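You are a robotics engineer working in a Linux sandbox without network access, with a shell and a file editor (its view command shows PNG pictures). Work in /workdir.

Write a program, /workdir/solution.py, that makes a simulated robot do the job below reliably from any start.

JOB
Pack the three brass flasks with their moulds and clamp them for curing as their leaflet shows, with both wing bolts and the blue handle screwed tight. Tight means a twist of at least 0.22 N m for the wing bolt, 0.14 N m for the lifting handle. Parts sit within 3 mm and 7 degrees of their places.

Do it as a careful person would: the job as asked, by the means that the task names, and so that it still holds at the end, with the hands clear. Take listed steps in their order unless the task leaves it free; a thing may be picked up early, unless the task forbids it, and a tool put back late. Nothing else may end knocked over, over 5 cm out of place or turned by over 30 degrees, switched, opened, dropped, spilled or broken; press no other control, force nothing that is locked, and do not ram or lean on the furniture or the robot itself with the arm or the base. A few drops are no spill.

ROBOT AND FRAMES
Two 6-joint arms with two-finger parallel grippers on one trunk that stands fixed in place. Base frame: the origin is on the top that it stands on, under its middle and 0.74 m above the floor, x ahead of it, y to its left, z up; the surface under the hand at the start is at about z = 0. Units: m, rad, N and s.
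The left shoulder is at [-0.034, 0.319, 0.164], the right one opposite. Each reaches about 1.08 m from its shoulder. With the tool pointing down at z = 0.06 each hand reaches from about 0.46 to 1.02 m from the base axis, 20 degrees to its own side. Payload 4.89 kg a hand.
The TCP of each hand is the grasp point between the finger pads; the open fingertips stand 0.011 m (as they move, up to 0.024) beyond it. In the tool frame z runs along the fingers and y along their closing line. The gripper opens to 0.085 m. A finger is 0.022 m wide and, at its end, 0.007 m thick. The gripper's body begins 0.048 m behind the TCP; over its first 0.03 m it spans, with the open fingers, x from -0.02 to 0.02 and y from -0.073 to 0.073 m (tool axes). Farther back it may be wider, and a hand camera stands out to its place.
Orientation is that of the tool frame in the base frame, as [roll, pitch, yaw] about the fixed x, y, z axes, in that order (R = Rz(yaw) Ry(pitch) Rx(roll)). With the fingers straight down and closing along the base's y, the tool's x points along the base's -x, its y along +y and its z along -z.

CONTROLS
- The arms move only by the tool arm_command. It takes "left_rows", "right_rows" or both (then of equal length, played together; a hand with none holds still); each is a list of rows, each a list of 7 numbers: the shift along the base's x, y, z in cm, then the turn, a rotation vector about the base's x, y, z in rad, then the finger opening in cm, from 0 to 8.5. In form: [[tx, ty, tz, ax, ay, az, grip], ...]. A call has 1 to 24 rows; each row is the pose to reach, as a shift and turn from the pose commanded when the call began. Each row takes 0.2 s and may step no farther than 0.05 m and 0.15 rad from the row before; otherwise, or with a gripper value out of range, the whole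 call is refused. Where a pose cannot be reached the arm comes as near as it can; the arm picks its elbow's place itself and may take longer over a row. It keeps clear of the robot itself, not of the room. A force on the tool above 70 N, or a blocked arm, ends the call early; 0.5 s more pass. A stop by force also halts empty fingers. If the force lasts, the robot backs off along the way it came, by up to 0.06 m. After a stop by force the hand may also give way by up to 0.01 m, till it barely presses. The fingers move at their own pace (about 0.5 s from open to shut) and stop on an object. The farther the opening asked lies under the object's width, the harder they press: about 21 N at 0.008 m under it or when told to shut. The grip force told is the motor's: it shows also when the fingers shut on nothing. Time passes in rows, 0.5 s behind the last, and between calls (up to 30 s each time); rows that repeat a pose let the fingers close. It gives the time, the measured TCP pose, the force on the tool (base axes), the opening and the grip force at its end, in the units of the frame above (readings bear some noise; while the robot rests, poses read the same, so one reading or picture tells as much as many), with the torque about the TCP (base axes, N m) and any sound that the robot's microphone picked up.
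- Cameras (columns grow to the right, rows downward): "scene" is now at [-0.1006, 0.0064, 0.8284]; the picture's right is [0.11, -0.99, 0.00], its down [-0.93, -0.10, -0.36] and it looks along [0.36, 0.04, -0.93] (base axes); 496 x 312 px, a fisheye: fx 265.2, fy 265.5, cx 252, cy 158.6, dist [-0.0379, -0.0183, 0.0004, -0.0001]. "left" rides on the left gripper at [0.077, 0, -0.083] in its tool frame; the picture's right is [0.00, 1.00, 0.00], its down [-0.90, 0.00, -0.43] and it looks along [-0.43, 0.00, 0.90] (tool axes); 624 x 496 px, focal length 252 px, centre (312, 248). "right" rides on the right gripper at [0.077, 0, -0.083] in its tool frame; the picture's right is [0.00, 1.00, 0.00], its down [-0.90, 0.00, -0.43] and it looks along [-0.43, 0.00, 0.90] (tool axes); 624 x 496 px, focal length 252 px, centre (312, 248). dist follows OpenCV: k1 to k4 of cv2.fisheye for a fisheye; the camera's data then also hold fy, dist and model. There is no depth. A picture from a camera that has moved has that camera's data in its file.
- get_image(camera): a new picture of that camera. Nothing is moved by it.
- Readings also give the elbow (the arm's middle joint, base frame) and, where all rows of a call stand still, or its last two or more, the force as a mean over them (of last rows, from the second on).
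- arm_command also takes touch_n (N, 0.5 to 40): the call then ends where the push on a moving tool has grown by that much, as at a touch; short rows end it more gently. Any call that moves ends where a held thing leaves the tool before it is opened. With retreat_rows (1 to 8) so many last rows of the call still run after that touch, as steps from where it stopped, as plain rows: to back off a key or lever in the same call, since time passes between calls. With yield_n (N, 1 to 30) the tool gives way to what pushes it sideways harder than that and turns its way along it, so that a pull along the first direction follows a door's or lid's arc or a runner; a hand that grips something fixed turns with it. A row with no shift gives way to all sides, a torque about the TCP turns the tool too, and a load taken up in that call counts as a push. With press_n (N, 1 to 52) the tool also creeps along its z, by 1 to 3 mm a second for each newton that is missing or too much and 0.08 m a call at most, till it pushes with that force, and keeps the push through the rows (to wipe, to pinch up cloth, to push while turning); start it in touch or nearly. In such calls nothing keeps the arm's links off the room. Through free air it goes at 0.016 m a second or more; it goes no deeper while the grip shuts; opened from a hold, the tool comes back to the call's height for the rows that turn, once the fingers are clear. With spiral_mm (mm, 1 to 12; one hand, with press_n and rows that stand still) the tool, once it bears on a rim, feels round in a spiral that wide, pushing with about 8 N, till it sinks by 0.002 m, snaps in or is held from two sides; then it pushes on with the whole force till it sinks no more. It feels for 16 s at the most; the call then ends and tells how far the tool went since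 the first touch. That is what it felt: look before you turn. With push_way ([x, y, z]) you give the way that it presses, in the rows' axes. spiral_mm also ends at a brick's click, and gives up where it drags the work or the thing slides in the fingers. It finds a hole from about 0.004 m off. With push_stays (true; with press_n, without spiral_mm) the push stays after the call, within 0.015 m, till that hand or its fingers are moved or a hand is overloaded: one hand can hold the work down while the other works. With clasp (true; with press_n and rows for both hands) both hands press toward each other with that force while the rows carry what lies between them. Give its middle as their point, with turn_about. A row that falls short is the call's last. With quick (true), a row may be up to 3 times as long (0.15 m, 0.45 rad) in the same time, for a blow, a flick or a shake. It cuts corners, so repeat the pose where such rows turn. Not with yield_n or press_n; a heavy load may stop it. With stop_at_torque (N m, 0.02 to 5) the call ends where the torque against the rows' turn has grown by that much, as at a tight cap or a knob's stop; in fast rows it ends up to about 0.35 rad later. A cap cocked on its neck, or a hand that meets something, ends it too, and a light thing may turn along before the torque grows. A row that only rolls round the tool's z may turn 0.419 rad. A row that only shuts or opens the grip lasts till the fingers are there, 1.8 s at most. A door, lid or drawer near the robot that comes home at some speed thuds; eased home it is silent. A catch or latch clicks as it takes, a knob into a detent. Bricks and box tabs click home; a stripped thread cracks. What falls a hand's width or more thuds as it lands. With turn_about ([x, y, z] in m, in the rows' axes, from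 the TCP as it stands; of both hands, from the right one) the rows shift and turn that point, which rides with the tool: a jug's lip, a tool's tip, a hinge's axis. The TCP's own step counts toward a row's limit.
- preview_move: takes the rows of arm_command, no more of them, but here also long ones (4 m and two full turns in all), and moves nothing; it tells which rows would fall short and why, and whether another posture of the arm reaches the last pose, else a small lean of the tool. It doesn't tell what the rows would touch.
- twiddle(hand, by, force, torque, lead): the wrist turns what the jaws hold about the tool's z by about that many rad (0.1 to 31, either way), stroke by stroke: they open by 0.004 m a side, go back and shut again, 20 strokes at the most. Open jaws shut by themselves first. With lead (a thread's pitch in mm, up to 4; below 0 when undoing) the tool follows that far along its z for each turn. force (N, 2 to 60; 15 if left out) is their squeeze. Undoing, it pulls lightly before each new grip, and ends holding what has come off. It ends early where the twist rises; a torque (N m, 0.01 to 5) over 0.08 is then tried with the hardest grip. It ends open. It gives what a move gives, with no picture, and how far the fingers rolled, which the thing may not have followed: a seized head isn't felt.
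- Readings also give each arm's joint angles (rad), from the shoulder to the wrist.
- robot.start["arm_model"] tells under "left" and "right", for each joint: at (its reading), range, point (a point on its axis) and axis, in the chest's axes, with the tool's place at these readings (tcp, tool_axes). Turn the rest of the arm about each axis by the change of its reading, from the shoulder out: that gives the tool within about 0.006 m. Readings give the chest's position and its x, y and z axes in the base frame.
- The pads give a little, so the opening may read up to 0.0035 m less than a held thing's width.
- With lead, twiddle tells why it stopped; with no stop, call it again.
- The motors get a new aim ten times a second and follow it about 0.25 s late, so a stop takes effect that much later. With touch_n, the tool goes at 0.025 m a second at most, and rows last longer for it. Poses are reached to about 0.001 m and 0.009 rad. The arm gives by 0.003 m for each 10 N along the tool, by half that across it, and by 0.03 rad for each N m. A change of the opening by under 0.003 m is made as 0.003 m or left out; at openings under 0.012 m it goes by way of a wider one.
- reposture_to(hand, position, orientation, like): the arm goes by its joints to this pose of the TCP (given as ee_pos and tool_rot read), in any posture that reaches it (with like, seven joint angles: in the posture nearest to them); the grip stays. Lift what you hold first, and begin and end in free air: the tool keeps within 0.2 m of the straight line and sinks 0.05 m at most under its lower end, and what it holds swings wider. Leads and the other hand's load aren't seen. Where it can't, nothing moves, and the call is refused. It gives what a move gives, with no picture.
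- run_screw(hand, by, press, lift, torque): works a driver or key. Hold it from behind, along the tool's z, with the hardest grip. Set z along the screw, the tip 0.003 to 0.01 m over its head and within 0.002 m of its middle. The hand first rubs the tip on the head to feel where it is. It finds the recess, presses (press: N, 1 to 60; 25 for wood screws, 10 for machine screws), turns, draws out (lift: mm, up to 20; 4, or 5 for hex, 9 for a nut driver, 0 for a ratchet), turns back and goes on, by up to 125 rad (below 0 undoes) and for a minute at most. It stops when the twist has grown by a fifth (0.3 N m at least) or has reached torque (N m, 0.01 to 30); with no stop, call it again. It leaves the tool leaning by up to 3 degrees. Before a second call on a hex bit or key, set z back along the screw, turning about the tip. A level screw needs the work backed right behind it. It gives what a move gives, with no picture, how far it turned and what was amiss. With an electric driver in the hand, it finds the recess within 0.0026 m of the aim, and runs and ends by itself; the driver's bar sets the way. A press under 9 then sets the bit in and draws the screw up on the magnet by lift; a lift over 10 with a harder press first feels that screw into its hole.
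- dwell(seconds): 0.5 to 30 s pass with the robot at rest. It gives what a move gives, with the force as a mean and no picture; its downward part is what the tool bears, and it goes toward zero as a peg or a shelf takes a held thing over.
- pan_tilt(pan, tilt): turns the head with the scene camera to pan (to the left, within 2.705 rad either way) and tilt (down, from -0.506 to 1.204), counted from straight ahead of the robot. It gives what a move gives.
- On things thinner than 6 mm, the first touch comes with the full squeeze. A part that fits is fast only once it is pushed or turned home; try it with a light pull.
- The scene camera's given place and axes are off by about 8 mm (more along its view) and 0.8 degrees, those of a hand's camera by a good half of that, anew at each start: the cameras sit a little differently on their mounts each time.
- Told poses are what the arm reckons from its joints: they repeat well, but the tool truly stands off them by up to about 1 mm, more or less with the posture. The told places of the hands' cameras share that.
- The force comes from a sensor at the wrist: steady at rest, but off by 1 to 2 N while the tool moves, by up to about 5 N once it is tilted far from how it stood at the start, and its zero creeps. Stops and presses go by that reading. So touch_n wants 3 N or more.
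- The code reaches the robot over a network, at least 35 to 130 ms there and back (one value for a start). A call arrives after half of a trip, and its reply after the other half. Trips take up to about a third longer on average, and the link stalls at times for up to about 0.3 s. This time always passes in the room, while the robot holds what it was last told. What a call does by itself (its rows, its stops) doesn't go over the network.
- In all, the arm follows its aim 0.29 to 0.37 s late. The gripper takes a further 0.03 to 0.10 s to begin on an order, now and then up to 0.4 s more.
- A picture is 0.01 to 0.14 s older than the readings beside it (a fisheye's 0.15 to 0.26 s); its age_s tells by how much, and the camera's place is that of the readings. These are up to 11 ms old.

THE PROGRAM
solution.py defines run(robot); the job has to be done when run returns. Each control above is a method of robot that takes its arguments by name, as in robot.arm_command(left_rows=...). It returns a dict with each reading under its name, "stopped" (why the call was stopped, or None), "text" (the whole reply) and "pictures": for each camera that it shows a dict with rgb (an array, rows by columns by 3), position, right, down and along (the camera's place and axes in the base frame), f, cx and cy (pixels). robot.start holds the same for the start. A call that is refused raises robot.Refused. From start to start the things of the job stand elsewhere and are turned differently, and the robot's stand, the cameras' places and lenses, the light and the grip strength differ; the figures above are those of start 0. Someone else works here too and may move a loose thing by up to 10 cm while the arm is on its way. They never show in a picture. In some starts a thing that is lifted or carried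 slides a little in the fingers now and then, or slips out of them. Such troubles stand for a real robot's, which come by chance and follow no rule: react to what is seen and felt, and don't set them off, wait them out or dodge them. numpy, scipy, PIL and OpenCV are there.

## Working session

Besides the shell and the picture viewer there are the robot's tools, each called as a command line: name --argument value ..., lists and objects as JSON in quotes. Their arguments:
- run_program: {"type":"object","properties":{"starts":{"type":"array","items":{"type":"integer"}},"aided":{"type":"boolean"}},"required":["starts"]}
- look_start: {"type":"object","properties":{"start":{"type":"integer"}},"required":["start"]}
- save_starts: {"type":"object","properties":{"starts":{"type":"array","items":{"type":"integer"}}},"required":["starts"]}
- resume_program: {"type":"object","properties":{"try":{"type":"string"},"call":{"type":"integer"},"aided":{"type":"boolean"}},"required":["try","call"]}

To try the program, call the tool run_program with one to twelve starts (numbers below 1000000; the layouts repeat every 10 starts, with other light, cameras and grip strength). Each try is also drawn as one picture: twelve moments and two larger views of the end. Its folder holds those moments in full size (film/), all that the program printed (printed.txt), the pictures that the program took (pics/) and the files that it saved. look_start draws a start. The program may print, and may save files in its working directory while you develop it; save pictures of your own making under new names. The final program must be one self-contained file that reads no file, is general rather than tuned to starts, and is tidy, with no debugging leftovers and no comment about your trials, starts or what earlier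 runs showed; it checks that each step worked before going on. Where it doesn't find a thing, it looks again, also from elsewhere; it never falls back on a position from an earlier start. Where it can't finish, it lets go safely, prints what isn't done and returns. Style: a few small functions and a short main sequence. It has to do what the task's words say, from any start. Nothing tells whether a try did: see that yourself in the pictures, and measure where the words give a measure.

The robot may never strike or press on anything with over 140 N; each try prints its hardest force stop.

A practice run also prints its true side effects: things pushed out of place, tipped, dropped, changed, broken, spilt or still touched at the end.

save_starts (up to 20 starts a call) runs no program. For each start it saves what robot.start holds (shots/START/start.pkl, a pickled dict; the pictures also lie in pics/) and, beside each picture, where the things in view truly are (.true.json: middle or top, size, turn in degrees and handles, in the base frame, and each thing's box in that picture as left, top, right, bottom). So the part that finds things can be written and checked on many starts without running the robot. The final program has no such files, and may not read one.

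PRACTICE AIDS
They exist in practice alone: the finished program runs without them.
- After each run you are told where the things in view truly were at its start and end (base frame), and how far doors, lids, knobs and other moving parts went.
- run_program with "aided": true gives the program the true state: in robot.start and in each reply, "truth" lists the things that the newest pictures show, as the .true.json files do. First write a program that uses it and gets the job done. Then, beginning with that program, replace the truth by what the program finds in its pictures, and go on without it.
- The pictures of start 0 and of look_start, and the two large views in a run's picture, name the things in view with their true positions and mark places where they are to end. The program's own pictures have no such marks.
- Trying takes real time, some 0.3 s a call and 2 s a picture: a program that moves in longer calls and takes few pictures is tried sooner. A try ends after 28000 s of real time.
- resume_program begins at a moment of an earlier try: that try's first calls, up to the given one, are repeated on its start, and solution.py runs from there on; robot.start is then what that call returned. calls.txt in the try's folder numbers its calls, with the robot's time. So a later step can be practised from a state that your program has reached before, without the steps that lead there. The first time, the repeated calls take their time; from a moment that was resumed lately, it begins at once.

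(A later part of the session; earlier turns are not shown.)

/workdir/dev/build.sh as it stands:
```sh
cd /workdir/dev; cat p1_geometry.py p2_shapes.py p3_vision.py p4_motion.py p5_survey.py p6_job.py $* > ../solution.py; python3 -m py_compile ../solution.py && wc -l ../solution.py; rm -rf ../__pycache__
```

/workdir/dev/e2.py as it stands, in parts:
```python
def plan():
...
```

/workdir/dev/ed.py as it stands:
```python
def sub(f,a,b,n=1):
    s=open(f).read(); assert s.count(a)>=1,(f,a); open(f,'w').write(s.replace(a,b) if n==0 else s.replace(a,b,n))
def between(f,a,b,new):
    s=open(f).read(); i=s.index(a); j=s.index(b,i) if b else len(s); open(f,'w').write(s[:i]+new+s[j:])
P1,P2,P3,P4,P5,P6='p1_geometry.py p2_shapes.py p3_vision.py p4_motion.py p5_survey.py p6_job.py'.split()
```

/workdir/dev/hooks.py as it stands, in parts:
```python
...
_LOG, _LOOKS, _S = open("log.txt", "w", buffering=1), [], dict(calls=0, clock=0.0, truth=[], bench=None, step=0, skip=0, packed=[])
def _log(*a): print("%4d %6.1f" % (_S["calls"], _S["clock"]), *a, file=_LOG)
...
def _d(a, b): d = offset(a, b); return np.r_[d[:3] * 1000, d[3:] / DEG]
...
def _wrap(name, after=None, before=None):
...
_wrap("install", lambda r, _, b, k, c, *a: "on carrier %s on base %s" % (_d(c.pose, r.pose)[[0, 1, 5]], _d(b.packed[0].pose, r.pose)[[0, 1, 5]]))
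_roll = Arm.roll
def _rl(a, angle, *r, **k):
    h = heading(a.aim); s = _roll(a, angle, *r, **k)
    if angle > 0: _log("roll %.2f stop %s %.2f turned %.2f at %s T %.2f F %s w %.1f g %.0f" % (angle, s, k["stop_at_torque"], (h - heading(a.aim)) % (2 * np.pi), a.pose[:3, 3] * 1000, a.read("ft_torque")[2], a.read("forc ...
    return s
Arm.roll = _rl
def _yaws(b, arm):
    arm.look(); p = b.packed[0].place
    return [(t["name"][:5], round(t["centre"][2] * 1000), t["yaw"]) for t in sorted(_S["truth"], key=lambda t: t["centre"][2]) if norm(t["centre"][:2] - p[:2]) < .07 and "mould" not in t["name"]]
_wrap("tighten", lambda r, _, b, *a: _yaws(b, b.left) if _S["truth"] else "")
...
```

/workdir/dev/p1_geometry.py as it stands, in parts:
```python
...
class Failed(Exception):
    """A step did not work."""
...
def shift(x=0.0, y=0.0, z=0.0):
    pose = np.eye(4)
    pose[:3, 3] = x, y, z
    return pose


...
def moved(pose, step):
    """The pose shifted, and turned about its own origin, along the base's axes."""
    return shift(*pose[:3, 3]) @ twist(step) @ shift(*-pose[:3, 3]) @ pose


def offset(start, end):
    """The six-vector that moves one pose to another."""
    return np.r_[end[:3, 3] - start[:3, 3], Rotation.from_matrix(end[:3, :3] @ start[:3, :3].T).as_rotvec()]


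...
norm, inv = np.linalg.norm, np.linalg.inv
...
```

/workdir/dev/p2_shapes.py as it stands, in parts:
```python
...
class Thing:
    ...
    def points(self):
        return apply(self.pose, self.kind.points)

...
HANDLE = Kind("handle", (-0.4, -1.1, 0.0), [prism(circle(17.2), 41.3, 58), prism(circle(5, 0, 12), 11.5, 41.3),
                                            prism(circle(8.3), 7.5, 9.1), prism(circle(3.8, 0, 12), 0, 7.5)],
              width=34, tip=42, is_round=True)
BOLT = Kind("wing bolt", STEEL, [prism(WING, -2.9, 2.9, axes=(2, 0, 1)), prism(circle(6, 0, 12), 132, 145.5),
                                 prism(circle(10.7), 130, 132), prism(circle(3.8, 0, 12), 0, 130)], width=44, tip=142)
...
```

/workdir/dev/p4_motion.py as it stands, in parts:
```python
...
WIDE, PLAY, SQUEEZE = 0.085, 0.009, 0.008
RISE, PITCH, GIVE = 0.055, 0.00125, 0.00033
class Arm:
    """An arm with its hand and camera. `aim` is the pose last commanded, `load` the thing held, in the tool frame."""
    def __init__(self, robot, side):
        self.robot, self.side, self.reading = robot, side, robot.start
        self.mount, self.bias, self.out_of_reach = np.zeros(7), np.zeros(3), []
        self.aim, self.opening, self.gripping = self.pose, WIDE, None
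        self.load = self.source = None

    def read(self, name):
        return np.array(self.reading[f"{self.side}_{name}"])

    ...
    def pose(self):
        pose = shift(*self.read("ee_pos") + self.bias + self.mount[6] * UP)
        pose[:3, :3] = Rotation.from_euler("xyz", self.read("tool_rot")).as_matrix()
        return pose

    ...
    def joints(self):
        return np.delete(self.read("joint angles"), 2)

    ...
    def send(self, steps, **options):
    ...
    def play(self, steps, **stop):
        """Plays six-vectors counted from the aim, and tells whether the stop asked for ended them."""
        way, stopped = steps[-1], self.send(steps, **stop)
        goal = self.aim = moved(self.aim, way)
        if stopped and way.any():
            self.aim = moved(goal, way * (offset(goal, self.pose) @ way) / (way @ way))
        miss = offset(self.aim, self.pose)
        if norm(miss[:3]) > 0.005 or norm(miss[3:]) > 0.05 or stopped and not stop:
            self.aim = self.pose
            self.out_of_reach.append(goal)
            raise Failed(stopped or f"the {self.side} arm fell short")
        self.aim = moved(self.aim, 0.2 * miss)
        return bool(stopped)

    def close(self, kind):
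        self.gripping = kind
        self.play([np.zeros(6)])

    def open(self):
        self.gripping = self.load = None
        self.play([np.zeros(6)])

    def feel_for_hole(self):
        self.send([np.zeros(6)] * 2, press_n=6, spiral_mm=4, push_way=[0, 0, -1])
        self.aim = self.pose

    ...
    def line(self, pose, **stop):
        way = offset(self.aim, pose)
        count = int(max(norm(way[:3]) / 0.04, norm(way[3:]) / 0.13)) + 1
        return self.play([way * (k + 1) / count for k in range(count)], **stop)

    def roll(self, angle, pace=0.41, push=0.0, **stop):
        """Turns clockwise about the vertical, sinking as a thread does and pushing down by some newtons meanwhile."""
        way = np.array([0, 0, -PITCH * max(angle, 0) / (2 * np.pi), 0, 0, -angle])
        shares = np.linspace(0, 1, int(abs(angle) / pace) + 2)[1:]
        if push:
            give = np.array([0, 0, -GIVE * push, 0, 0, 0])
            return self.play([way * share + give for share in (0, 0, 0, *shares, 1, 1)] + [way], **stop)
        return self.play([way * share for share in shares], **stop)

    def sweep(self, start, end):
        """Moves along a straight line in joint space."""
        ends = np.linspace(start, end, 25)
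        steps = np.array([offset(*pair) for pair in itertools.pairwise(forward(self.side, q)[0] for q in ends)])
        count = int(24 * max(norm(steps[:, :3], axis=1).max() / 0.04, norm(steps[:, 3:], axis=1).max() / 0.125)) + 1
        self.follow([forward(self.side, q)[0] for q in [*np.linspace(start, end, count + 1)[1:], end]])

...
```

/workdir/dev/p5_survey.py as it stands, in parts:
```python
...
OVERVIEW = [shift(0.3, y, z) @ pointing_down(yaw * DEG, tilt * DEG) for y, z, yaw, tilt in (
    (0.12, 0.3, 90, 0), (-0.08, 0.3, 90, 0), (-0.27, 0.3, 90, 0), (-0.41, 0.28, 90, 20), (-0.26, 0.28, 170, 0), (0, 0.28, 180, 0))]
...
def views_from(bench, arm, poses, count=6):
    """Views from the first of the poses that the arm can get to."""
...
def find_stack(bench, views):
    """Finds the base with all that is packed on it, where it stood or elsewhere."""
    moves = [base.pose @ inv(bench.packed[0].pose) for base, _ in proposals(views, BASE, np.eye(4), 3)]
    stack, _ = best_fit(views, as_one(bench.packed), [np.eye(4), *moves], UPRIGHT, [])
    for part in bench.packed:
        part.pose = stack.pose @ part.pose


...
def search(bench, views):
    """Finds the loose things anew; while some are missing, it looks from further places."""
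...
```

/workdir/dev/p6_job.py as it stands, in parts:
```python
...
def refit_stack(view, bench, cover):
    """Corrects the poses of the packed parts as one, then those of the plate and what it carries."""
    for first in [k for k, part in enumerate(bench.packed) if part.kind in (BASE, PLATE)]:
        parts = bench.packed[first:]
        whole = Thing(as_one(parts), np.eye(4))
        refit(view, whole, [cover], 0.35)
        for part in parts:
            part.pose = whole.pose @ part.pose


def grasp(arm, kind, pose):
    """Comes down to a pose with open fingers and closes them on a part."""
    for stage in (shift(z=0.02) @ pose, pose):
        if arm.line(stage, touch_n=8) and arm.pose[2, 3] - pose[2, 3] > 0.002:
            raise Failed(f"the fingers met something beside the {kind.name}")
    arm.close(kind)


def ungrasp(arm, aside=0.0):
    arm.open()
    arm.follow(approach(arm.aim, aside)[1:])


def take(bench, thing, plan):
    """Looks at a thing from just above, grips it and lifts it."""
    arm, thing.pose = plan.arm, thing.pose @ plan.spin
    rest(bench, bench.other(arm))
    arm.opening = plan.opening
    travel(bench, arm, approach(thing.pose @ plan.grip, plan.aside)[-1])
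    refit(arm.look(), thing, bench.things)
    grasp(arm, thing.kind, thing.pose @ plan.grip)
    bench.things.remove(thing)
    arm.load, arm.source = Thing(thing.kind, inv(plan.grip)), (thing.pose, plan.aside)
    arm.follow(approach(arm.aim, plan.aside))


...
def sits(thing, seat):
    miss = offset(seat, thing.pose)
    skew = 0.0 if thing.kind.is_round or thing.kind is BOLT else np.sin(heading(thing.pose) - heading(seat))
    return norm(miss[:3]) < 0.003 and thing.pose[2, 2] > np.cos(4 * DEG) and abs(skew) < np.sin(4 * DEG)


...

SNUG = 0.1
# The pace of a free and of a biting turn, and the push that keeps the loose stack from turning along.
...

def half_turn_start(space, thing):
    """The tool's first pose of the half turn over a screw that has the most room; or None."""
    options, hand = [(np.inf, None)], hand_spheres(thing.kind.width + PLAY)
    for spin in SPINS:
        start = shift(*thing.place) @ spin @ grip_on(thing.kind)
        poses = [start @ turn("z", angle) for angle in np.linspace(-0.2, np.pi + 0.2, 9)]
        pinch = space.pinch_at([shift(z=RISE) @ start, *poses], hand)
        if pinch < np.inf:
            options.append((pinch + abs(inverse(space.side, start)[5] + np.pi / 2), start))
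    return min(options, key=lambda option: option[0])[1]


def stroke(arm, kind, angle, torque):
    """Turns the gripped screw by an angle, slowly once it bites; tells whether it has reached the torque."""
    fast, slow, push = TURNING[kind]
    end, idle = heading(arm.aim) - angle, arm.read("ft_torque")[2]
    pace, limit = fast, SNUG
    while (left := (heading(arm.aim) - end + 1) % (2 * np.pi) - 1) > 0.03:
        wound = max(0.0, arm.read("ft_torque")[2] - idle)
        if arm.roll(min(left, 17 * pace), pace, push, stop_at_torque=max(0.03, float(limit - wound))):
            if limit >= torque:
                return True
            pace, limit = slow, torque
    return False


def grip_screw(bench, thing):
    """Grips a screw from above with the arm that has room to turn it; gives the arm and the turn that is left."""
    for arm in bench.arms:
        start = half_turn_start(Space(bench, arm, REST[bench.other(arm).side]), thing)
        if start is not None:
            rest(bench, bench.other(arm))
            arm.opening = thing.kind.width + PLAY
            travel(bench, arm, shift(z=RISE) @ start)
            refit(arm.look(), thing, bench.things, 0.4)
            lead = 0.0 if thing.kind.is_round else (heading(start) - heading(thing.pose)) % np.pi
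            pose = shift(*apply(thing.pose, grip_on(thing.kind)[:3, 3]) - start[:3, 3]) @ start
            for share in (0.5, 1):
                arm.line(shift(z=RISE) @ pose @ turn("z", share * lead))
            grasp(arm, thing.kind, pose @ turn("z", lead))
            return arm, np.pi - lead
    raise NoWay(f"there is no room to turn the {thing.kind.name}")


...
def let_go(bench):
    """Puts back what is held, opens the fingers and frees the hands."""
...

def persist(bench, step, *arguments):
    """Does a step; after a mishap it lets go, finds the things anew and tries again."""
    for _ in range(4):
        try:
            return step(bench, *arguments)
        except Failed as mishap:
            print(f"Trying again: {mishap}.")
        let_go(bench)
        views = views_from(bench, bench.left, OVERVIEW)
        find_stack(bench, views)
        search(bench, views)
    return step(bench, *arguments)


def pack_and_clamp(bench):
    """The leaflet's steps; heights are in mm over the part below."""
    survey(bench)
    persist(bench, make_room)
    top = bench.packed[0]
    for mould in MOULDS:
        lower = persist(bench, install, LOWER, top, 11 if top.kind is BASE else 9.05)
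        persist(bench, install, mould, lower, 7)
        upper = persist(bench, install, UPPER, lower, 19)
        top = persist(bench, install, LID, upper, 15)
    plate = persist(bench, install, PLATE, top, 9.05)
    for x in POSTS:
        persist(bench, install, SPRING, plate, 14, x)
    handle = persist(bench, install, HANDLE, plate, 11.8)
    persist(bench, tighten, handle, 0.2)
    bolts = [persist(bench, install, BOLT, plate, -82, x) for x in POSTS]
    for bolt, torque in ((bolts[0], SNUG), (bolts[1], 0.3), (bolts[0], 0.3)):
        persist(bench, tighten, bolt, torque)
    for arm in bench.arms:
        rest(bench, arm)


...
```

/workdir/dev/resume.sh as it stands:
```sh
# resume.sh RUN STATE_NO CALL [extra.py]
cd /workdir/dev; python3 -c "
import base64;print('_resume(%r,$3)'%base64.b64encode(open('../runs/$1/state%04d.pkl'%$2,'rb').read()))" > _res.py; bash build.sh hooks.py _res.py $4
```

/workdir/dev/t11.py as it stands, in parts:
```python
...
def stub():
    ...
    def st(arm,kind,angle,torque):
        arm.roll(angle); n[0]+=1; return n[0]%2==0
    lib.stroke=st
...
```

```bash
cd /workdir; cat runs/016_start8/log.txt | cut -c1-260 | tail -42; echo; cat runs/010_start0/printed.txt | cut -c1-200 | tail -60
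```

```text
 288    0.0 == handle pressure plate 11.8
 292  488.4 refit handle s 0.77 moved [-0.9 -0.2  0.5] 
 296  495.8 take handle left cost 9.5 tilt 8 aside 0 w 0.0340 g 23.1
 299  500.1 hover left s 0.71/0.74 slid [-1.7 -0.1  0.  -0.1 -0. ] (free [ 0.2  1.1 -1.9]) miss [ 0.3  0.  -0.6] 
 299  500.1 refit base 0.35 s 0.50 moved [ 0.2 -0.5 -0.3] 
 299  500.1 refit pressure plate 0.35 s 0.62 moved [-0.2 -0.2 -0.1] 
 301  504.9 set_down left dz -0.1 F [-0.2 -0.2  1.8]
 304  507.6 refit base 0.35 s 0.53 moved [0.1 0.6 0. ] 
 304  507.6 refit pressure plate 0.35 s 0.63 moved [0.1 0.1 0.2] 
 304  507.6 refit handle 0.4 s 0.76 moved [ 0.4 -0.2 -1.4] 
 304  507.6 install handle pressure plate 11.8 on carrier [  0.2  -1.  148.4] on base [  0.1  -0.7 147.8]
 304  507.6 == handle  0.23
 306  511.9 refit handle s 0.79 moved [-0.5  0.4  2. ] 
 307  511.9 [('flask cla', -91.0), ('lower fla', -91.0), ('upper fla', -91.0), ('flask lid', -91.0), ('lower fla', -91.0), ('upper fla', -91.0), ('flask lid', -91.0), ('lower fla', -92.0), ('upper fla', -92.0), ('flask lid', -91.0), ('pressure ', -91.0)]
 310  517.5 gripped at [ 311.6 -158.2  217.7] yaw 2.62 T [-4. -3.  0.] F [-0.3  0.4  1. ] w 34.0 
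 311  524.1 stroke at [ 311.7 -158.4  217.1] yaw -0.52 T [4. 4. 6.] F [-1.6  2.3 12.4] w 34.0 
 312  525.2 still at [ 311.7 -158.4  217.1] yaw -0.52 T [6. 1. 5.] F [-1.5  1.9 12.2] w 34.0 
 313  526.8 open at [ 311.7 -158.4  217.2] yaw -0.52 T [-4. -2.  3.] F [-0.4  0.2  1.7] w 42.8 
 315  529.1 [('flask cla', -91.0), ('lower fla', -91.0), ('upper fla', -91.0), ('flask lid', -91.0), ('lower fla', -91.0), ('upper fla', -91.0), ('flask lid', -91.0), ('lower fla', -92.0), ('upper fla', -92.0), ('flask lid', -91.0), ('pressure ', -91.0)]
 316  530.4 shut at [ 312.2 -158.3  212.6] yaw 2.62 T [ 4. -4.  3.] F [-0.6  0.1  2. ] w 33.6 
 317  534.5 stroke at [ 312.4 -158.5  212. ] yaw -0.52 T [8. 3. 7.] F [-1.1  1.4 10.1] w 34.0 
 318  535.6 still at [ 312.4 -158.5  212. ] yaw -0.52 T [8. 7. 6.] F [-0.9  1.2 10. ] w 34.0 
 319  537.2 open at [ 312.4 -158.5  212. ] yaw -0.52 T [-5. -4.  3.] F [-0.6  0.1  1.1] w 43.1 
 321  541.5 shut at [ 311.8 -158.5  207.5] yaw 2.62 T [-4.  0.  0.] F [0.1 0.1 1. ] w 33.6 
 322  546.8 stroke at [ 312.3 -159.2  206.9] yaw -0.52 T [7. 5. 5.] F [ 1.3  0.2 11.6] w 33.6 
 323  548.0 still at [ 312.2 -159.2  206.9] yaw -0.52 T [5. 7. 5.] F [ 1.6  0.1 11.6] w 33.6 
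 324  549.5 open at [ 312.3 -159.2  206.9] yaw -0.53 T [-5. -3.  3.] F [-0.4  0.2  1.3] w 43.1 
 326  553.0 shut at [ 311.6 -158.3  201.6] yaw 2.61 T [-3. -2.  3.] F [-0.3 -0.1  1.3] w 33.6 
 327  557.1 stroke at [ 312.5 -158.8  201.2] yaw -0.52 T [13.  7.  6.] F [ 1.  -0.2 10.9] w 33.6 
 328  558.3 still at [ 312.4 -158.8  201.2] yaw -0.52 T [10.  2.  5.] F [ 0.7 -0.1 11.1] w 33.6 
 329  559.9 open at [ 312.5 -158.8  201.1] yaw -0.52 T [ 0. -5.  2.] F [-0.6 -0.3  1. ] w 43.1 
 331  563.3 shut at [ 311.7 -158.4  195.9] yaw 2.61 T [ 0. -1.  2.] F [-0.4 -0.2  1.2] w 33.6 
 332  567.9 stroke at [ 312.1 -158.8  195.3] yaw -0.53 T [17.  6.  5.] F [ 0.9 -0.1 11.4] w 33.6 
 333  569.0 still at [ 312.1 -158.8  195.3] yaw -0.53 T [15.  4.  6.] F [ 0.9  0.  11.4] w 33.6 
 334  570.6 open at [ 312.2 -158.8  195.3] yaw -0.53 T [ 3. -4.  3.] F [-0.4 -0.2  0.9] w 43.1 
 336  574.0 shut at [ 311.6 -158.2  190.1] yaw 2.60 T [-5. -3.  0.] F [-0.1  0.3  1.4] w 33.3 
 337  579.4 stroke at [ 312.4 -159.2  189.4] yaw -0.54 T [12. 11.  4.] F [ 1.7 -0.3 11.5] w 33.3 
 338  580.5 still at [ 312.4 -159.2  189.4] yaw -0.54 T [14.  8.  3.] F [ 1.6 -0.4 11.5] w 33.3 
 339  582.1 open at [ 312.5 -159.2  189.4] yaw -0.54 T [2. 3. 3.] F [ 0.  -0.3  1. ] w 42.8 
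 341  584.4 [('flask cla', -91.0), ('lower fla', -91.0), ('upper fla', -91.0), ('flask lid', -92.0), ('lower fla', -91.0), ('upper fla', -91.0), ('flask lid', -91.0), ('lower fla', -92.0), ('upper fla', -92.0), ('flask lid', -91.0), ('pressure ', -92.0)]
 342  585.7 shut at [ 311.7 -158.4  184.2] yaw 2.60 T [-8. -3.  0.] F [-0.2  0.2  1.3] w 33.3 
 348  598.5 end

start  t 329.1 yaw 84.9 z 0.2188 Fz 1.5 Tz 0.010 w 0.0341 g 18.3 stopped in row 1 (left hand): the force on the tool changed by as much 
turn   t 331.6 yaw -23.7 z 0.2185 Fz 0.6 Tz 0.040 w 0.0341 g 19.2  
back   t 337.1 yaw -63.0 z 0.2180 Fz 0.5 Tz 0.010 w 0.0428 g 0.1  
grip   t 338.9 yaw -63.0 z 0.2182 Fz 0.4 Tz 0.010 w 0.0341 g 20.4  
turn   t 339.9 yaw -82.1 z 0.2181 Fz 1.2 Tz 0.040 w 0.0341 g 20.3 stopped in row 3 (left hand): the torque grew by the amount asked; the 
    truth [('k half', 0.026, -95.0), ('p base', 0.031, -95.0), ('k half', 0.039, -95.0), ('sk lid', 0.051, -95.0), ('k half', 0.069, -95.0), ('k half', 0.082, -95.0), ('sk lid', 0.094, -95.0), ('k hal
grip   t 344.4 yaw -59.6 z 0.2181 Fz 1.5 Tz 0.000 w 0.0341 g 20.8  
press  t 345.9 yaw -59.6 z 0.2079 Fz 20.0 Tz -0.010 w 0.0335 g 20.5  
ints allow a turn about the tool's z of: [6.109, 0.0]
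chest position: [0.0, -0.0001, 0.164]
chest axes: [[1.0, 0.0, 0.0002], [0.0, 1.0, -0.0001], [-0.0002, 0.0001, 1.0]]
head pan, tilt: [0.106, 1.201]
step   t 346.9 yaw -62.5 z 0.2006 Fz 19.1 Tz 0.050 w 0.0335 g 20.5  
step   t 347.9 yaw -65.4 z 0.1951 Fz 20.1 Tz 0.040 w 0.0331 g 21.2  
step   t 348.8 yaw -68.0 z 0.1890 Fz 19.0 Tz 0.030 w 0.0341 g 20.0  
step   t 350.0 yaw -71.1 z 0.1771 Fz 7.7 Tz 0.000 w 0.0331 g 14.5  
step   t 350.9 yaw -73.9 z 0.1769 Fz 20.4 Tz 0.040 w 0.0331 g 13.9  
step   t 351.9 yaw -76.5 z 0.1769 Fz 32.0 Tz 0.110 w 0.0335 g 12.7  
step   t 352.8 yaw -79.3 z 0.1765 Fz 38.4 Tz 0.170 w 0.0335 g 13.8  
step   t 353.8 yaw -82.2 z 0.1765 Fz 38.7 Tz 0.220 w 0.0335 g 13.8  
step   t 354.7 yaw -84.9 z 0.1766 Fz 40.4 Tz 0.210 w 0.0335 g 13.9  
step   t 355.6 yaw -87.8 z 0.1766 Fz 40.1 Tz 0.200 w 0.0331 g 14.2  
step   t 356.6 yaw -90.6 z 0.1766 Fz 40.5 Tz 0.220 w 0.0331 g 14.2  
step   t 357.5 yaw -93.4 z 0.1766 Fz 40.4 Tz 0.220 w 0.0331 g 13.9  
step   t 358.5 yaw -96.2 z 0.1766 Fz 39.8 Tz 0.270 w 0.0331 g 14.1  
step   t 359.4 yaw -99.3 z 0.1766 Fz 40.1 Tz 0.300 w 0.0331 g 13.9  
    truth [('k half', 0.026, -95.0), ('p base', 0.031, -95.0), ('k half', 0.039, -95.0), ('sk lid', 0.051, -95.0), ('k half', 0.069, -95.0), ('k half', 0.082, -96.0), ('sk lid', 0.094, -95.0), ('k hal
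```

```bash
cd /workdir/dev; cp p4_motion.py old/p4_c5.py; cp p6_job.py old/p6_c5.py; cat > e10.py <<'EOF'
from ed import *
sub(P4,"""        self.aim, self.opening, self.gripping = self.pose, WIDE, None
""","""        self.aim, self.opening, self.gripping, self.pushing = self.pose, WIDE, None, False
""")
sub(P4,"""        miss = offset(self.aim, self.pose)
        if norm""","""        miss = offset(self.aim, self.pose) * [1, 1, not self.pushing, 1, 1, 1]
        if norm""")
sub(P4,"""        self.gripping = self.load = None
        self.play([np.zeros(6)])
""","""        self.gripping, self.load, self.pushing = None, None, False
        self.play([np.zeros(6)])

    def push(self, newtons):
        \"\"\"Bears down on what is gripped, by aiming lower as far as the arm gives under that force.\"\"\"
        self.pushing = True
        self.line(shift(z=-GIVE * newtons) @ self.aim)
""")
between(P4,"    def roll(self","    def sweep",'''    def roll(self, angle, rise):
        """Turns clockwise about the vertical."""
        way = np.array([0, 0, rise, 0, 0, -angle])
        self.play([way * share for share in np.linspace(0, 1, int(abs(angle) / (0.41 if rise <= 0 else 0.14)) + 2)[1:]])

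''')
sub(P4,"0.41 if rise <= 0 else 0.14","0.41")
sub(P6,'''def grasp(arm, kind, pose):
    """Comes down to a pose with open fingers and closes them on a part."""''','''def straddle(arm, kind, pose):
    """Comes down to a pose with the open fingers on both sides of a part."""''')
sub(P6,'''beside the {kind.name}")
    arm.close(kind)
''','''beside the {kind.name}")
''')
sub(P6,'''    grasp(arm, thing.kind, thing.pose @ plan.grip)
''','''    straddle(arm, thing.kind, thing.pose @ plan.grip)
    arm.close(thing.kind)
''')
between(P6,"SNUG = 0.1","def half_turn_start",'''# How fast the twist rises once a screw bites (N m a rad), and the push (N) that keeps the loose stack from turning along.
TURNING = {HANDLE: (0.55, 28), BOLT: (0.25, 0)}


''')
between(P6,"def stroke(","def grip_screw",'''def stroke(arm, kind, angle, torque):
    """Grips, turns in portions too small to overdo the torque, and lets go; tells whether the torque was reached."""
    (stiffness, push), idle, lack = TURNING[kind], arm.read("ft_torque")[2], 0.0
    arm.close(kind)
    arm.push(push)
    while angle > 0 and lack >= 0:
        portion = min(angle, (lack + 0.03) / stiffness)
        arm.roll(portion, -PITCH * portion / (2 * np.pi))
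        angle, lack = angle - portion, torque + idle - arm.read("ft_torque")[2]
    arm.open()
    arm.line(shift(z=GIVE * push) @ arm.aim)
    return lack < 0


''')
sub(P6,'''def grip_screw(bench, thing):
    """Grips a screw from above with the arm that has room to turn it; gives the arm and the turn that is left."""''','''def reach_screw(bench, thing):
    """Straddles a screw with the arm that has room to turn it; gives the arm and the turn that is left."""''')
sub(P6,"            grasp(arm, thing.kind, pose @ turn","            straddle(arm, thing.kind, pose @ turn")
sub(P6,"grip_screw(bench, thing)\n    for","reach_screw(bench, thing)\n    for")
sub(P6,'''        arm.open()
        arm.roll(-np.pi)
        arm.close(thing.kind)
''','''        arm.roll(-np.pi, 0.0)
''')
sub(P6,"handle, 0.2)","handle, 0.22)")
sub(P6,"((bolts[0], SNUG), (bolts[1], 0.3), (bolts[0], 0.3))","((bolts[0], 0.14), (bolts[1], 0.32), (bolts[0], 0.32))")
sub(P6,'''    miss = offset(seat, thing.pose)
    skew''','''    miss = thing.points.mean(0) - Thing(thing.kind, seat).points.mean(0)
    skew''')
sub(P6,"norm(miss[:3]) < 0.003 and","norm(miss) < 0.003 and")
sub(P6,"[cover], 0.35)","[cover], 0.3)")
between('hooks.py',"_roll = Arm.roll","def _yaws",'''_roll = Arm.roll
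def _rl(a, angle, *r, **k):
    _roll(a, angle, *r, **k)
    if angle > 0: _S.setdefault("T", []).append("%.2f:%.0f/%.0f" % (angle, a.read("ft_torque")[2] * 100, a.read("force")[2])); _S["end"] = "at %s F %s w %.1f g %.0f" % (a.pose[:3, 3] * 1000, a.read("force"), a.read("grip_width") * 1000, a.read("grasp_force"))
Arm.roll = _rl
_wrap("stroke", lambda r, i, a, *_: "idle %.0f/%.0f %s %s" % (i * 100, a.read("ft_torque")[2] * 100, " ".join(_S.pop("T")), _S["end"]), lambda a, *_: a.read("ft_torque")[2])
''')
sub('hooks.py','''return [(t["name"][:5], round(t["centre"][2] * 1000), t["yaw"]) for t in''','''return " ".join("%s@%d:%.0f" % (t["name"][:3], round(t["centre"][2] * 1000), t["yaw"]) for t in''')
sub('hooks.py','''and "mould" not in t["name"]]''','''and "mould" not in t["name"])''')
sub('t11.py',"arm.roll(angle); n","arm.roll(angle,0); n")
sub('t11.py',"grip_screw","reach_screw",0)
EOF
python3 e10.py && bash resume.sh 016_start8 304 303; cat lib.py | head -40
```

```text
1317 ../solution.py
import sys,pickle,json,time,os
sys.path.insert(0,'/workdir')
from dev.tools import gain,grid
for _f in os.environ.get('PARTS','p1_geometry p2_shapes p3_vision').split(): exec(compile(open(f'/workdir/dev/{_f}.py').read(),_f,'exec'))
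np.set_printoptions(precision=4,suppress=True,linewidth=200)
def things_of(r): return r['truth']['things'] if isinstance(r['truth'],dict) else r['truth']
def true_things(s):
    seen={}
    for c in ['scene','right','left']:
        for t in json.load(open(f'/workdir/shots/{s}/pics/000_{c}.true.json'))['things']: seen[(t['name'],tuple(t['centre']))]=t
    for _,r in pickle.load(open(f'/workdir/runs/006_start{s}/log.pkl','rb')):
        for t in things_of(r): seen[(t['name'],tuple(t['centre']))]=t
    return list(seen.values())
def load_views(s,mount,tags=('survey',)):
    return [View(r['pictures']['left'],mount,.085) for t,r in pickle.load(open(f'/workdir/runs/006_start{s}/log.pkl','rb')) if t in tags]
def draw(view,things,scene=(),k=2):
    im=np.clip(np.exp(np.dstack([view.colours[...,0]+view.colours[...,1]/2.4+view.colours[...,2]/3.6,view.colours[...,0]-view.colours[...,2]/1.8,view.colours[...,0]-view.colours[...,1]/2.4+view.colours[...,2]/3.6]))*135-12,0,255).astype('u1')
    im=cv2.resize(im,None,fx=k,fy=k,interpolation=cv2.INTER_CUBIC)
    for t in things:
        ix=visible_edges(view,t,scene)
        if len(ix):
            for u in view.pixels(apply(t.pose,t.kind.points[ix])): 
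                x,y=int(round((u[0]+.5)*k-.5)),int(round((u[1]+.5)*k-.5)); im[y:y+2,x:x+2]=(255,0,255)
    return im
```

resume_program --try "016_start8" --call 303 --aided true

```text
start 8: the program ran to its end; ended at 537 s after 24 calls; force stops 0; side effects: none; picture: runs/018_start8/film.png
truly, at the start (base frame, m): flask clamp base middle [0.312, -0.159, 0.031], turned -91.0 degrees; lower flask half middle [0.142, -0.046, 0.015], turned -100.0 degrees; bridge mould middle [0.419, 0.046, 0.013], turned -84.0 degrees; upper flask half middle [0.191, -0.273, 0.009], turned -60.0 degrees; flask lid middle [0.266, -0.429, 0.006], turned -92.0 degrees; lower flask half middle [0.22, -0.022, 0.015], turned -99.0 degrees; bridge mould middle [0.41, 0.134, 0.013], turned -77.0 degrees; upper flask half middle [0.325, -0.297, 0.009], turned -86.0 degrees; flask lid middle [0.405, -0.405, 0.006], turned -98.0 degrees; lower flask half middle [0.396, -0.05, 0.015], turned -89.0 degrees; bridge mould middle [0.22, 0.085, 0.013], turned -68.0 degrees; upper flask half middle [0.472, -0.063, 0.009], turned -87.0 degrees; flask lid middle [0.48, -0.214, 0.006], turned -82.0 degrees; pressure plate middle [0.4, -0.188, 0.01], turned -96.0 degrees; clamp spring middle [0.501, 0.013, 0.013], turned -79.0 degrees; clamp spring middle [0.488, 0.099, 0.013], turned -100.0 degrees
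truly, at the end (base frame, m): flask clamp base middle [0.312, -0.159, 0.031], turned -91.0 degrees; lower flask half middle [0.312, -0.159, 0.026], turned -91.0 degrees; upper flask half middle [0.313, -0.159, 0.039], turned -91.0 degrees; flask lid middle [0.312, -0.159, 0.137], turned -91.0 degrees; lower flask half middle [0.312, -0.158, 0.069], turned -91.0 degrees; upper flask half middle [0.313, -0.158, 0.082], turned -91.0 degrees; flask lid middle [0.312, -0.159, 0.051], turned -91.0 degrees; lower flask half middle [0.312, -0.159, 0.112], turned -92.0 degrees; upper flask half middle [0.312, -0.159, 0.125], turned -92.0 degrees; flask lid middle [0.313, -0.158, 0.094], turned -91.0 degrees; pressure plate middle [0.312, -0.16, 0.151], turned -92.0 degrees; clamp spring middle [0.314, -0.1, 0.168], turned -81.0 degrees; clamp spring middle [0.311, -0.219, 0.168], turned -107.0 degrees; wing bolt middle [0.495, -0.318, 0.081], turned -10.0 degrees; wing bolt middle [0.476, -0.42, 0.081], turned -10.0 degrees; lifting handle middle [0.312, -0.16, 0.181], turned 75.0 degrees
Trying again: the left arm fell short.
Not finished: the left arm fell short.
```

```bash
cd /workdir; cut -c1-300 runs/018_start8/log.txt; tail -15 runs/018_start8/calls.txt | cut -c1-250
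```

```text
 303    0.0 == handle 0.22
 305  511.5 refit handle 0.4 s 0.78 moved [-0.3  0.2  2.7] err [ 0.   0.4 -0. ] yaw -16.4 tilt 0
 322  531.8 stroke left handle 3.14 0.22 FAILED the left arm fell short
 322  531.8 tighten  handle 0.22 FAILED the left arm fell short
 327  537.2 end
313 521.9 s arm_command
314 522.9 s arm_command
315 524.0 s arm_command
316 525.0 s arm_command
317 526.0 s arm_command
318 526.9 s arm_command
319 527.9 s arm_command
320 528.8 s arm_command
321 529.8 s arm_command
322 531.8 s arm_command
323 532.7 s arm_command
324 533.6 s arm_command
325 535.3 s arm_command
326 536.3 s arm_command
327 537.2 s arm_command
```

```bash
cd /workdir/dev; cat >> hooks.py <<'EOF'
_play = Arm.play
def _pl(a, steps, **k):
    goal = moved(a.aim, steps[-1])
    try: return _play(a, steps, **k)
    except Failed as e:
        _log("   play failed:", e, "miss", _d(goal, a.pose), "F", a.read("force"), "at", a.pose[:3, 3] * 1000, "q", a.joints.round(2).tolist(), _S.pop("T", "")); raise
Arm.play = _pl
EOF
bash resume.sh 016_start8 304 303
```

```text
1324 ../solution.py
```

resume_program --try "016_start8" --call 303 --aided true

```text
start 8: the program ran to its end; ended at 536 s after 23 calls; force stops 0; side effects: none; picture: runs/019_start8/film.png
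truly, at the start (base frame, m): flask clamp base middle [0.312, -0.159, 0.031], turned -91.0 degrees; lower flask half middle [0.142, -0.046, 0.015], turned -100.0 degrees; bridge mould middle [0.419, 0.046, 0.013], turned -84.0 degrees; upper flask half middle [0.191, -0.273, 0.009], turned -60.0 degrees; flask lid middle [0.266, -0.429, 0.006], turned -92.0 degrees; lower flask half middle [0.22, -0.022, 0.015], turned -99.0 degrees; bridge mould middle [0.41, 0.134, 0.013], turned -77.0 degrees; upper flask half middle [0.325, -0.297, 0.009], turned -86.0 degrees; flask lid middle [0.405, -0.405, 0.006], turned -98.0 degrees; lower flask half middle [0.396, -0.05, 0.015], turned -89.0 degrees; bridge mould middle [0.22, 0.085, 0.013], turned -68.0 degrees; upper flask half middle [0.472, -0.063, 0.009], turned -87.0 degrees; flask lid middle [0.48, -0.214, 0.006], turned -82.0 degrees; pressure plate middle [0.4, -0.188, 0.01], turned -96.0 degrees; clamp spring middle [0.501, 0.013, 0.013], turned -79.0 degrees; clamp spring middle [0.488, 0.099, 0.013], turned -100.0 degrees
truly, at the end (base frame, m): flask clamp base middle [0.312, -0.159, 0.031], turned -91.0 degrees; lower flask half middle [0.312, -0.159, 0.026], turned -91.0 degrees; upper flask half middle [0.313, -0.159, 0.039], turned -91.0 degrees; flask lid middle [0.312, -0.159, 0.137], turned -91.0 degrees; lower flask half middle [0.312, -0.158, 0.069], turned -91.0 degrees; upper flask half middle [0.313, -0.158, 0.082], turned -91.0 degrees; flask lid middle [0.312, -0.159, 0.051], turned -91.0 degrees; lower flask half middle [0.312, -0.159, 0.112], turned -92.0 degrees; upper flask half middle [0.312, -0.159, 0.125], turned -92.0 degrees; flask lid middle [0.313, -0.158, 0.094], turned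 -91.0 degrees; pressure plate middle [0.312, -0.16, 0.151], turned -92.0 degrees; clamp spring middle [0.314, -0.1, 0.168], turned -81.0 degrees; clamp spring middle [0.311, -0.22, 0.168], turned -107.0 degrees; wing bolt middle [0.495, -0.318, 0.081], turned -10.0 degrees; wing bolt middle [0.476, -0.42, 0.081], turned -10.0 degrees; lifting handle middle [0.312, -0.16, 0.181], turned 76.0 degrees
Trying again: the left arm fell short.
Not finished: the left arm fell short.
```

```bash
cd /workdir; cut -c1-400 runs/019_start8/log.txt
```

```text
 303    0.0 == handle 0.22
 305  511.5 refit handle 0.4 s 0.77 moved [-0.3  0.1  1.9] err [-0.   0.4 -0. ] yaw -17.2 tilt 0
 321  531.0    play failed: the left arm fell short miss [ 0.  -0.1  9.5 -0.2 -0.3 -0. ] F [-0.3 -0.2  1.1] at [ 312.1 -159.   217.2] q [0.95, 0.34, 1.51, 1.85, 1.57, -2.72] ['0.05:4/21', '0.42:5/22', '0.40:4/23', '0.42:5/23', '0.40:5/23', '0.40:5/24', '0.40:2/23', '0.45:5/23', '0.20:4/22']
 321  531.0 stroke left handle 3.14 0.22 FAILED the left arm fell short
 321  531.0 tighten  handle 0.22 FAILED the left arm fell short
 324  534.6    play failed: the left arm fell short miss [-0.4  0.3 -9.7  0.1  0.  -0.1] F [-0.1  0.2  0.4] at [ 312.6 -159.4  247. ] q [0.95, 0.32, 1.46, 1.78, 1.57, -2.72] 
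 326  536.5 end
```

```bash
cd /workdir/dev; cat > e11.py <<'EOF'
from ed import *
sub(P4,"self.pose, WIDE, None, False","self.pose, WIDE, None, 0")
sub(P4,"""        self.gripping, self.load, self.pushing = None, None, False
        self.play([np.zeros(6)])
""","""        self.gripping = self.load = None
        self.play([np.zeros(6)])
        self.push(0)
""")
between(P4,"    def push(self","    def feel_for_hole",'''    def push(self, newtons):
        """Bears down on what is gripped, by commanding the hand as far below its aim as the arm gives under that force."""
        more, self.pushing = newtons - self.pushing, newtons
        if more:
            self.send([np.array([0, 0, -GIVE * more, 0, 0, 0])])

''')
sub(P6,"""    arm.line(shift(z=GIVE * push) @ arm.aim)
""","")
between(P6,"def persist(","def pack_and_clamp",'''def recover(bench):
    """Lets go and finds the things anew."""
    let_go(bench)
    views = views_from(bench, bench.left, OVERVIEW)
    find_stack(bench, views)
    search(bench, views)


def persist(bench, step, *arguments):
    """Does a step, and after a mishap tries again."""
    for attempt in range(6):
        try:
            if attempt:
                recover(bench)
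            return step(bench, *arguments)
        except Failed as mishap:
            print(f"Mishap: {mishap}.")
    raise Failed("too many mishaps in one step")


''')
EOF
python3 e11.py && bash resume.sh 016_start8 304 303
```

```text
1331 ../solution.py
```

resume_program --try "016_start8" --call 303 --aided true

```text
start 8: the program ran to its end; ended at 1181 s after 406 calls; force stops 0; side effects: none; picture: runs/020_start8/film.png
truly, at the start (base frame, m): flask clamp base middle [0.312, -0.159, 0.031], turned -91.0 degrees; lower flask half middle [0.142, -0.046, 0.015], turned -100.0 degrees; bridge mould middle [0.419, 0.046, 0.013], turned -84.0 degrees; upper flask half middle [0.191, -0.273, 0.009], turned -60.0 degrees; flask lid middle [0.266, -0.429, 0.006], turned -92.0 degrees; lower flask half middle [0.22, -0.022, 0.015], turned -99.0 degrees; bridge mould middle [0.41, 0.134, 0.013], turned -77.0 degrees; upper flask half middle [0.325, -0.297, 0.009], turned -86.0 degrees; flask lid middle [0.405, -0.405, 0.006], turned -98.0 degrees; lower flask half middle [0.396, -0.05, 0.015], turned -89.0 degrees; bridge mould middle [0.22, 0.085, 0.013], turned -68.0 degrees; upper flask half middle [0.472, -0.063, 0.009], turned -87.0 degrees; flask lid middle [0.48, -0.214, 0.006], turned -82.0 degrees; pressure plate middle [0.4, -0.188, 0.01], turned -96.0 degrees; clamp spring middle [0.501, 0.013, 0.013], turned -79.0 degrees; clamp spring middle [0.488, 0.099, 0.013], turned -100.0 degrees
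truly, at the end (base frame, m): flask clamp base middle [0.312, -0.158, 0.031], turned -90.0 degrees; lower flask half middle [0.312, -0.159, 0.026], turned -90.0 degrees; upper flask half middle [0.313, -0.159, 0.039], turned -90.0 degrees; flask lid middle [0.311, -0.159, 0.137], turned -88.0 degrees; lower flask half middle [0.312, -0.158, 0.069], turned -90.0 degrees; upper flask half middle [0.312, -0.158, 0.082], turned -90.0 degrees; flask lid middle [0.312, -0.158, 0.051], turned -89.0 degrees; lower flask half middle [0.312, -0.16, 0.112], turned -91.0 degrees; upper flask half middle [0.311, -0.159, 0.125], turned -91.0 degrees; flask lid middle [0.312, -0.159, 0.094], turned -90.0 degrees; pressure plate middle [0.312, -0.158, 0.151], turned -90.0 degrees; clamp spring middle [0.316, -0.127, 0.165], turned 175.0 degrees; clamp spring middle [0.312, -0.218, 0.168], turned -106.0 degrees; wing bolt middle [0.312, -0.098, 0.128], turned -1.0 degrees; wing bolt middle [0.409, -0.264, 0.008], turned -134.0 degrees; lifting handle middle [0.312, -0.158, 0.177], turned -97.0 degrees
Mishap: the wing bolt is not between the fingers.
Mishap: the wing bolt is not where it should be.
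Mishap: the wing bolt is not where it should be.
Mishap: the wing bolt is not where it should be.
Mishap: the wing bolt is not where it should be.
Mishap: the wing bolt is not where it should be.
Not finished: too many mishaps in one step.
```

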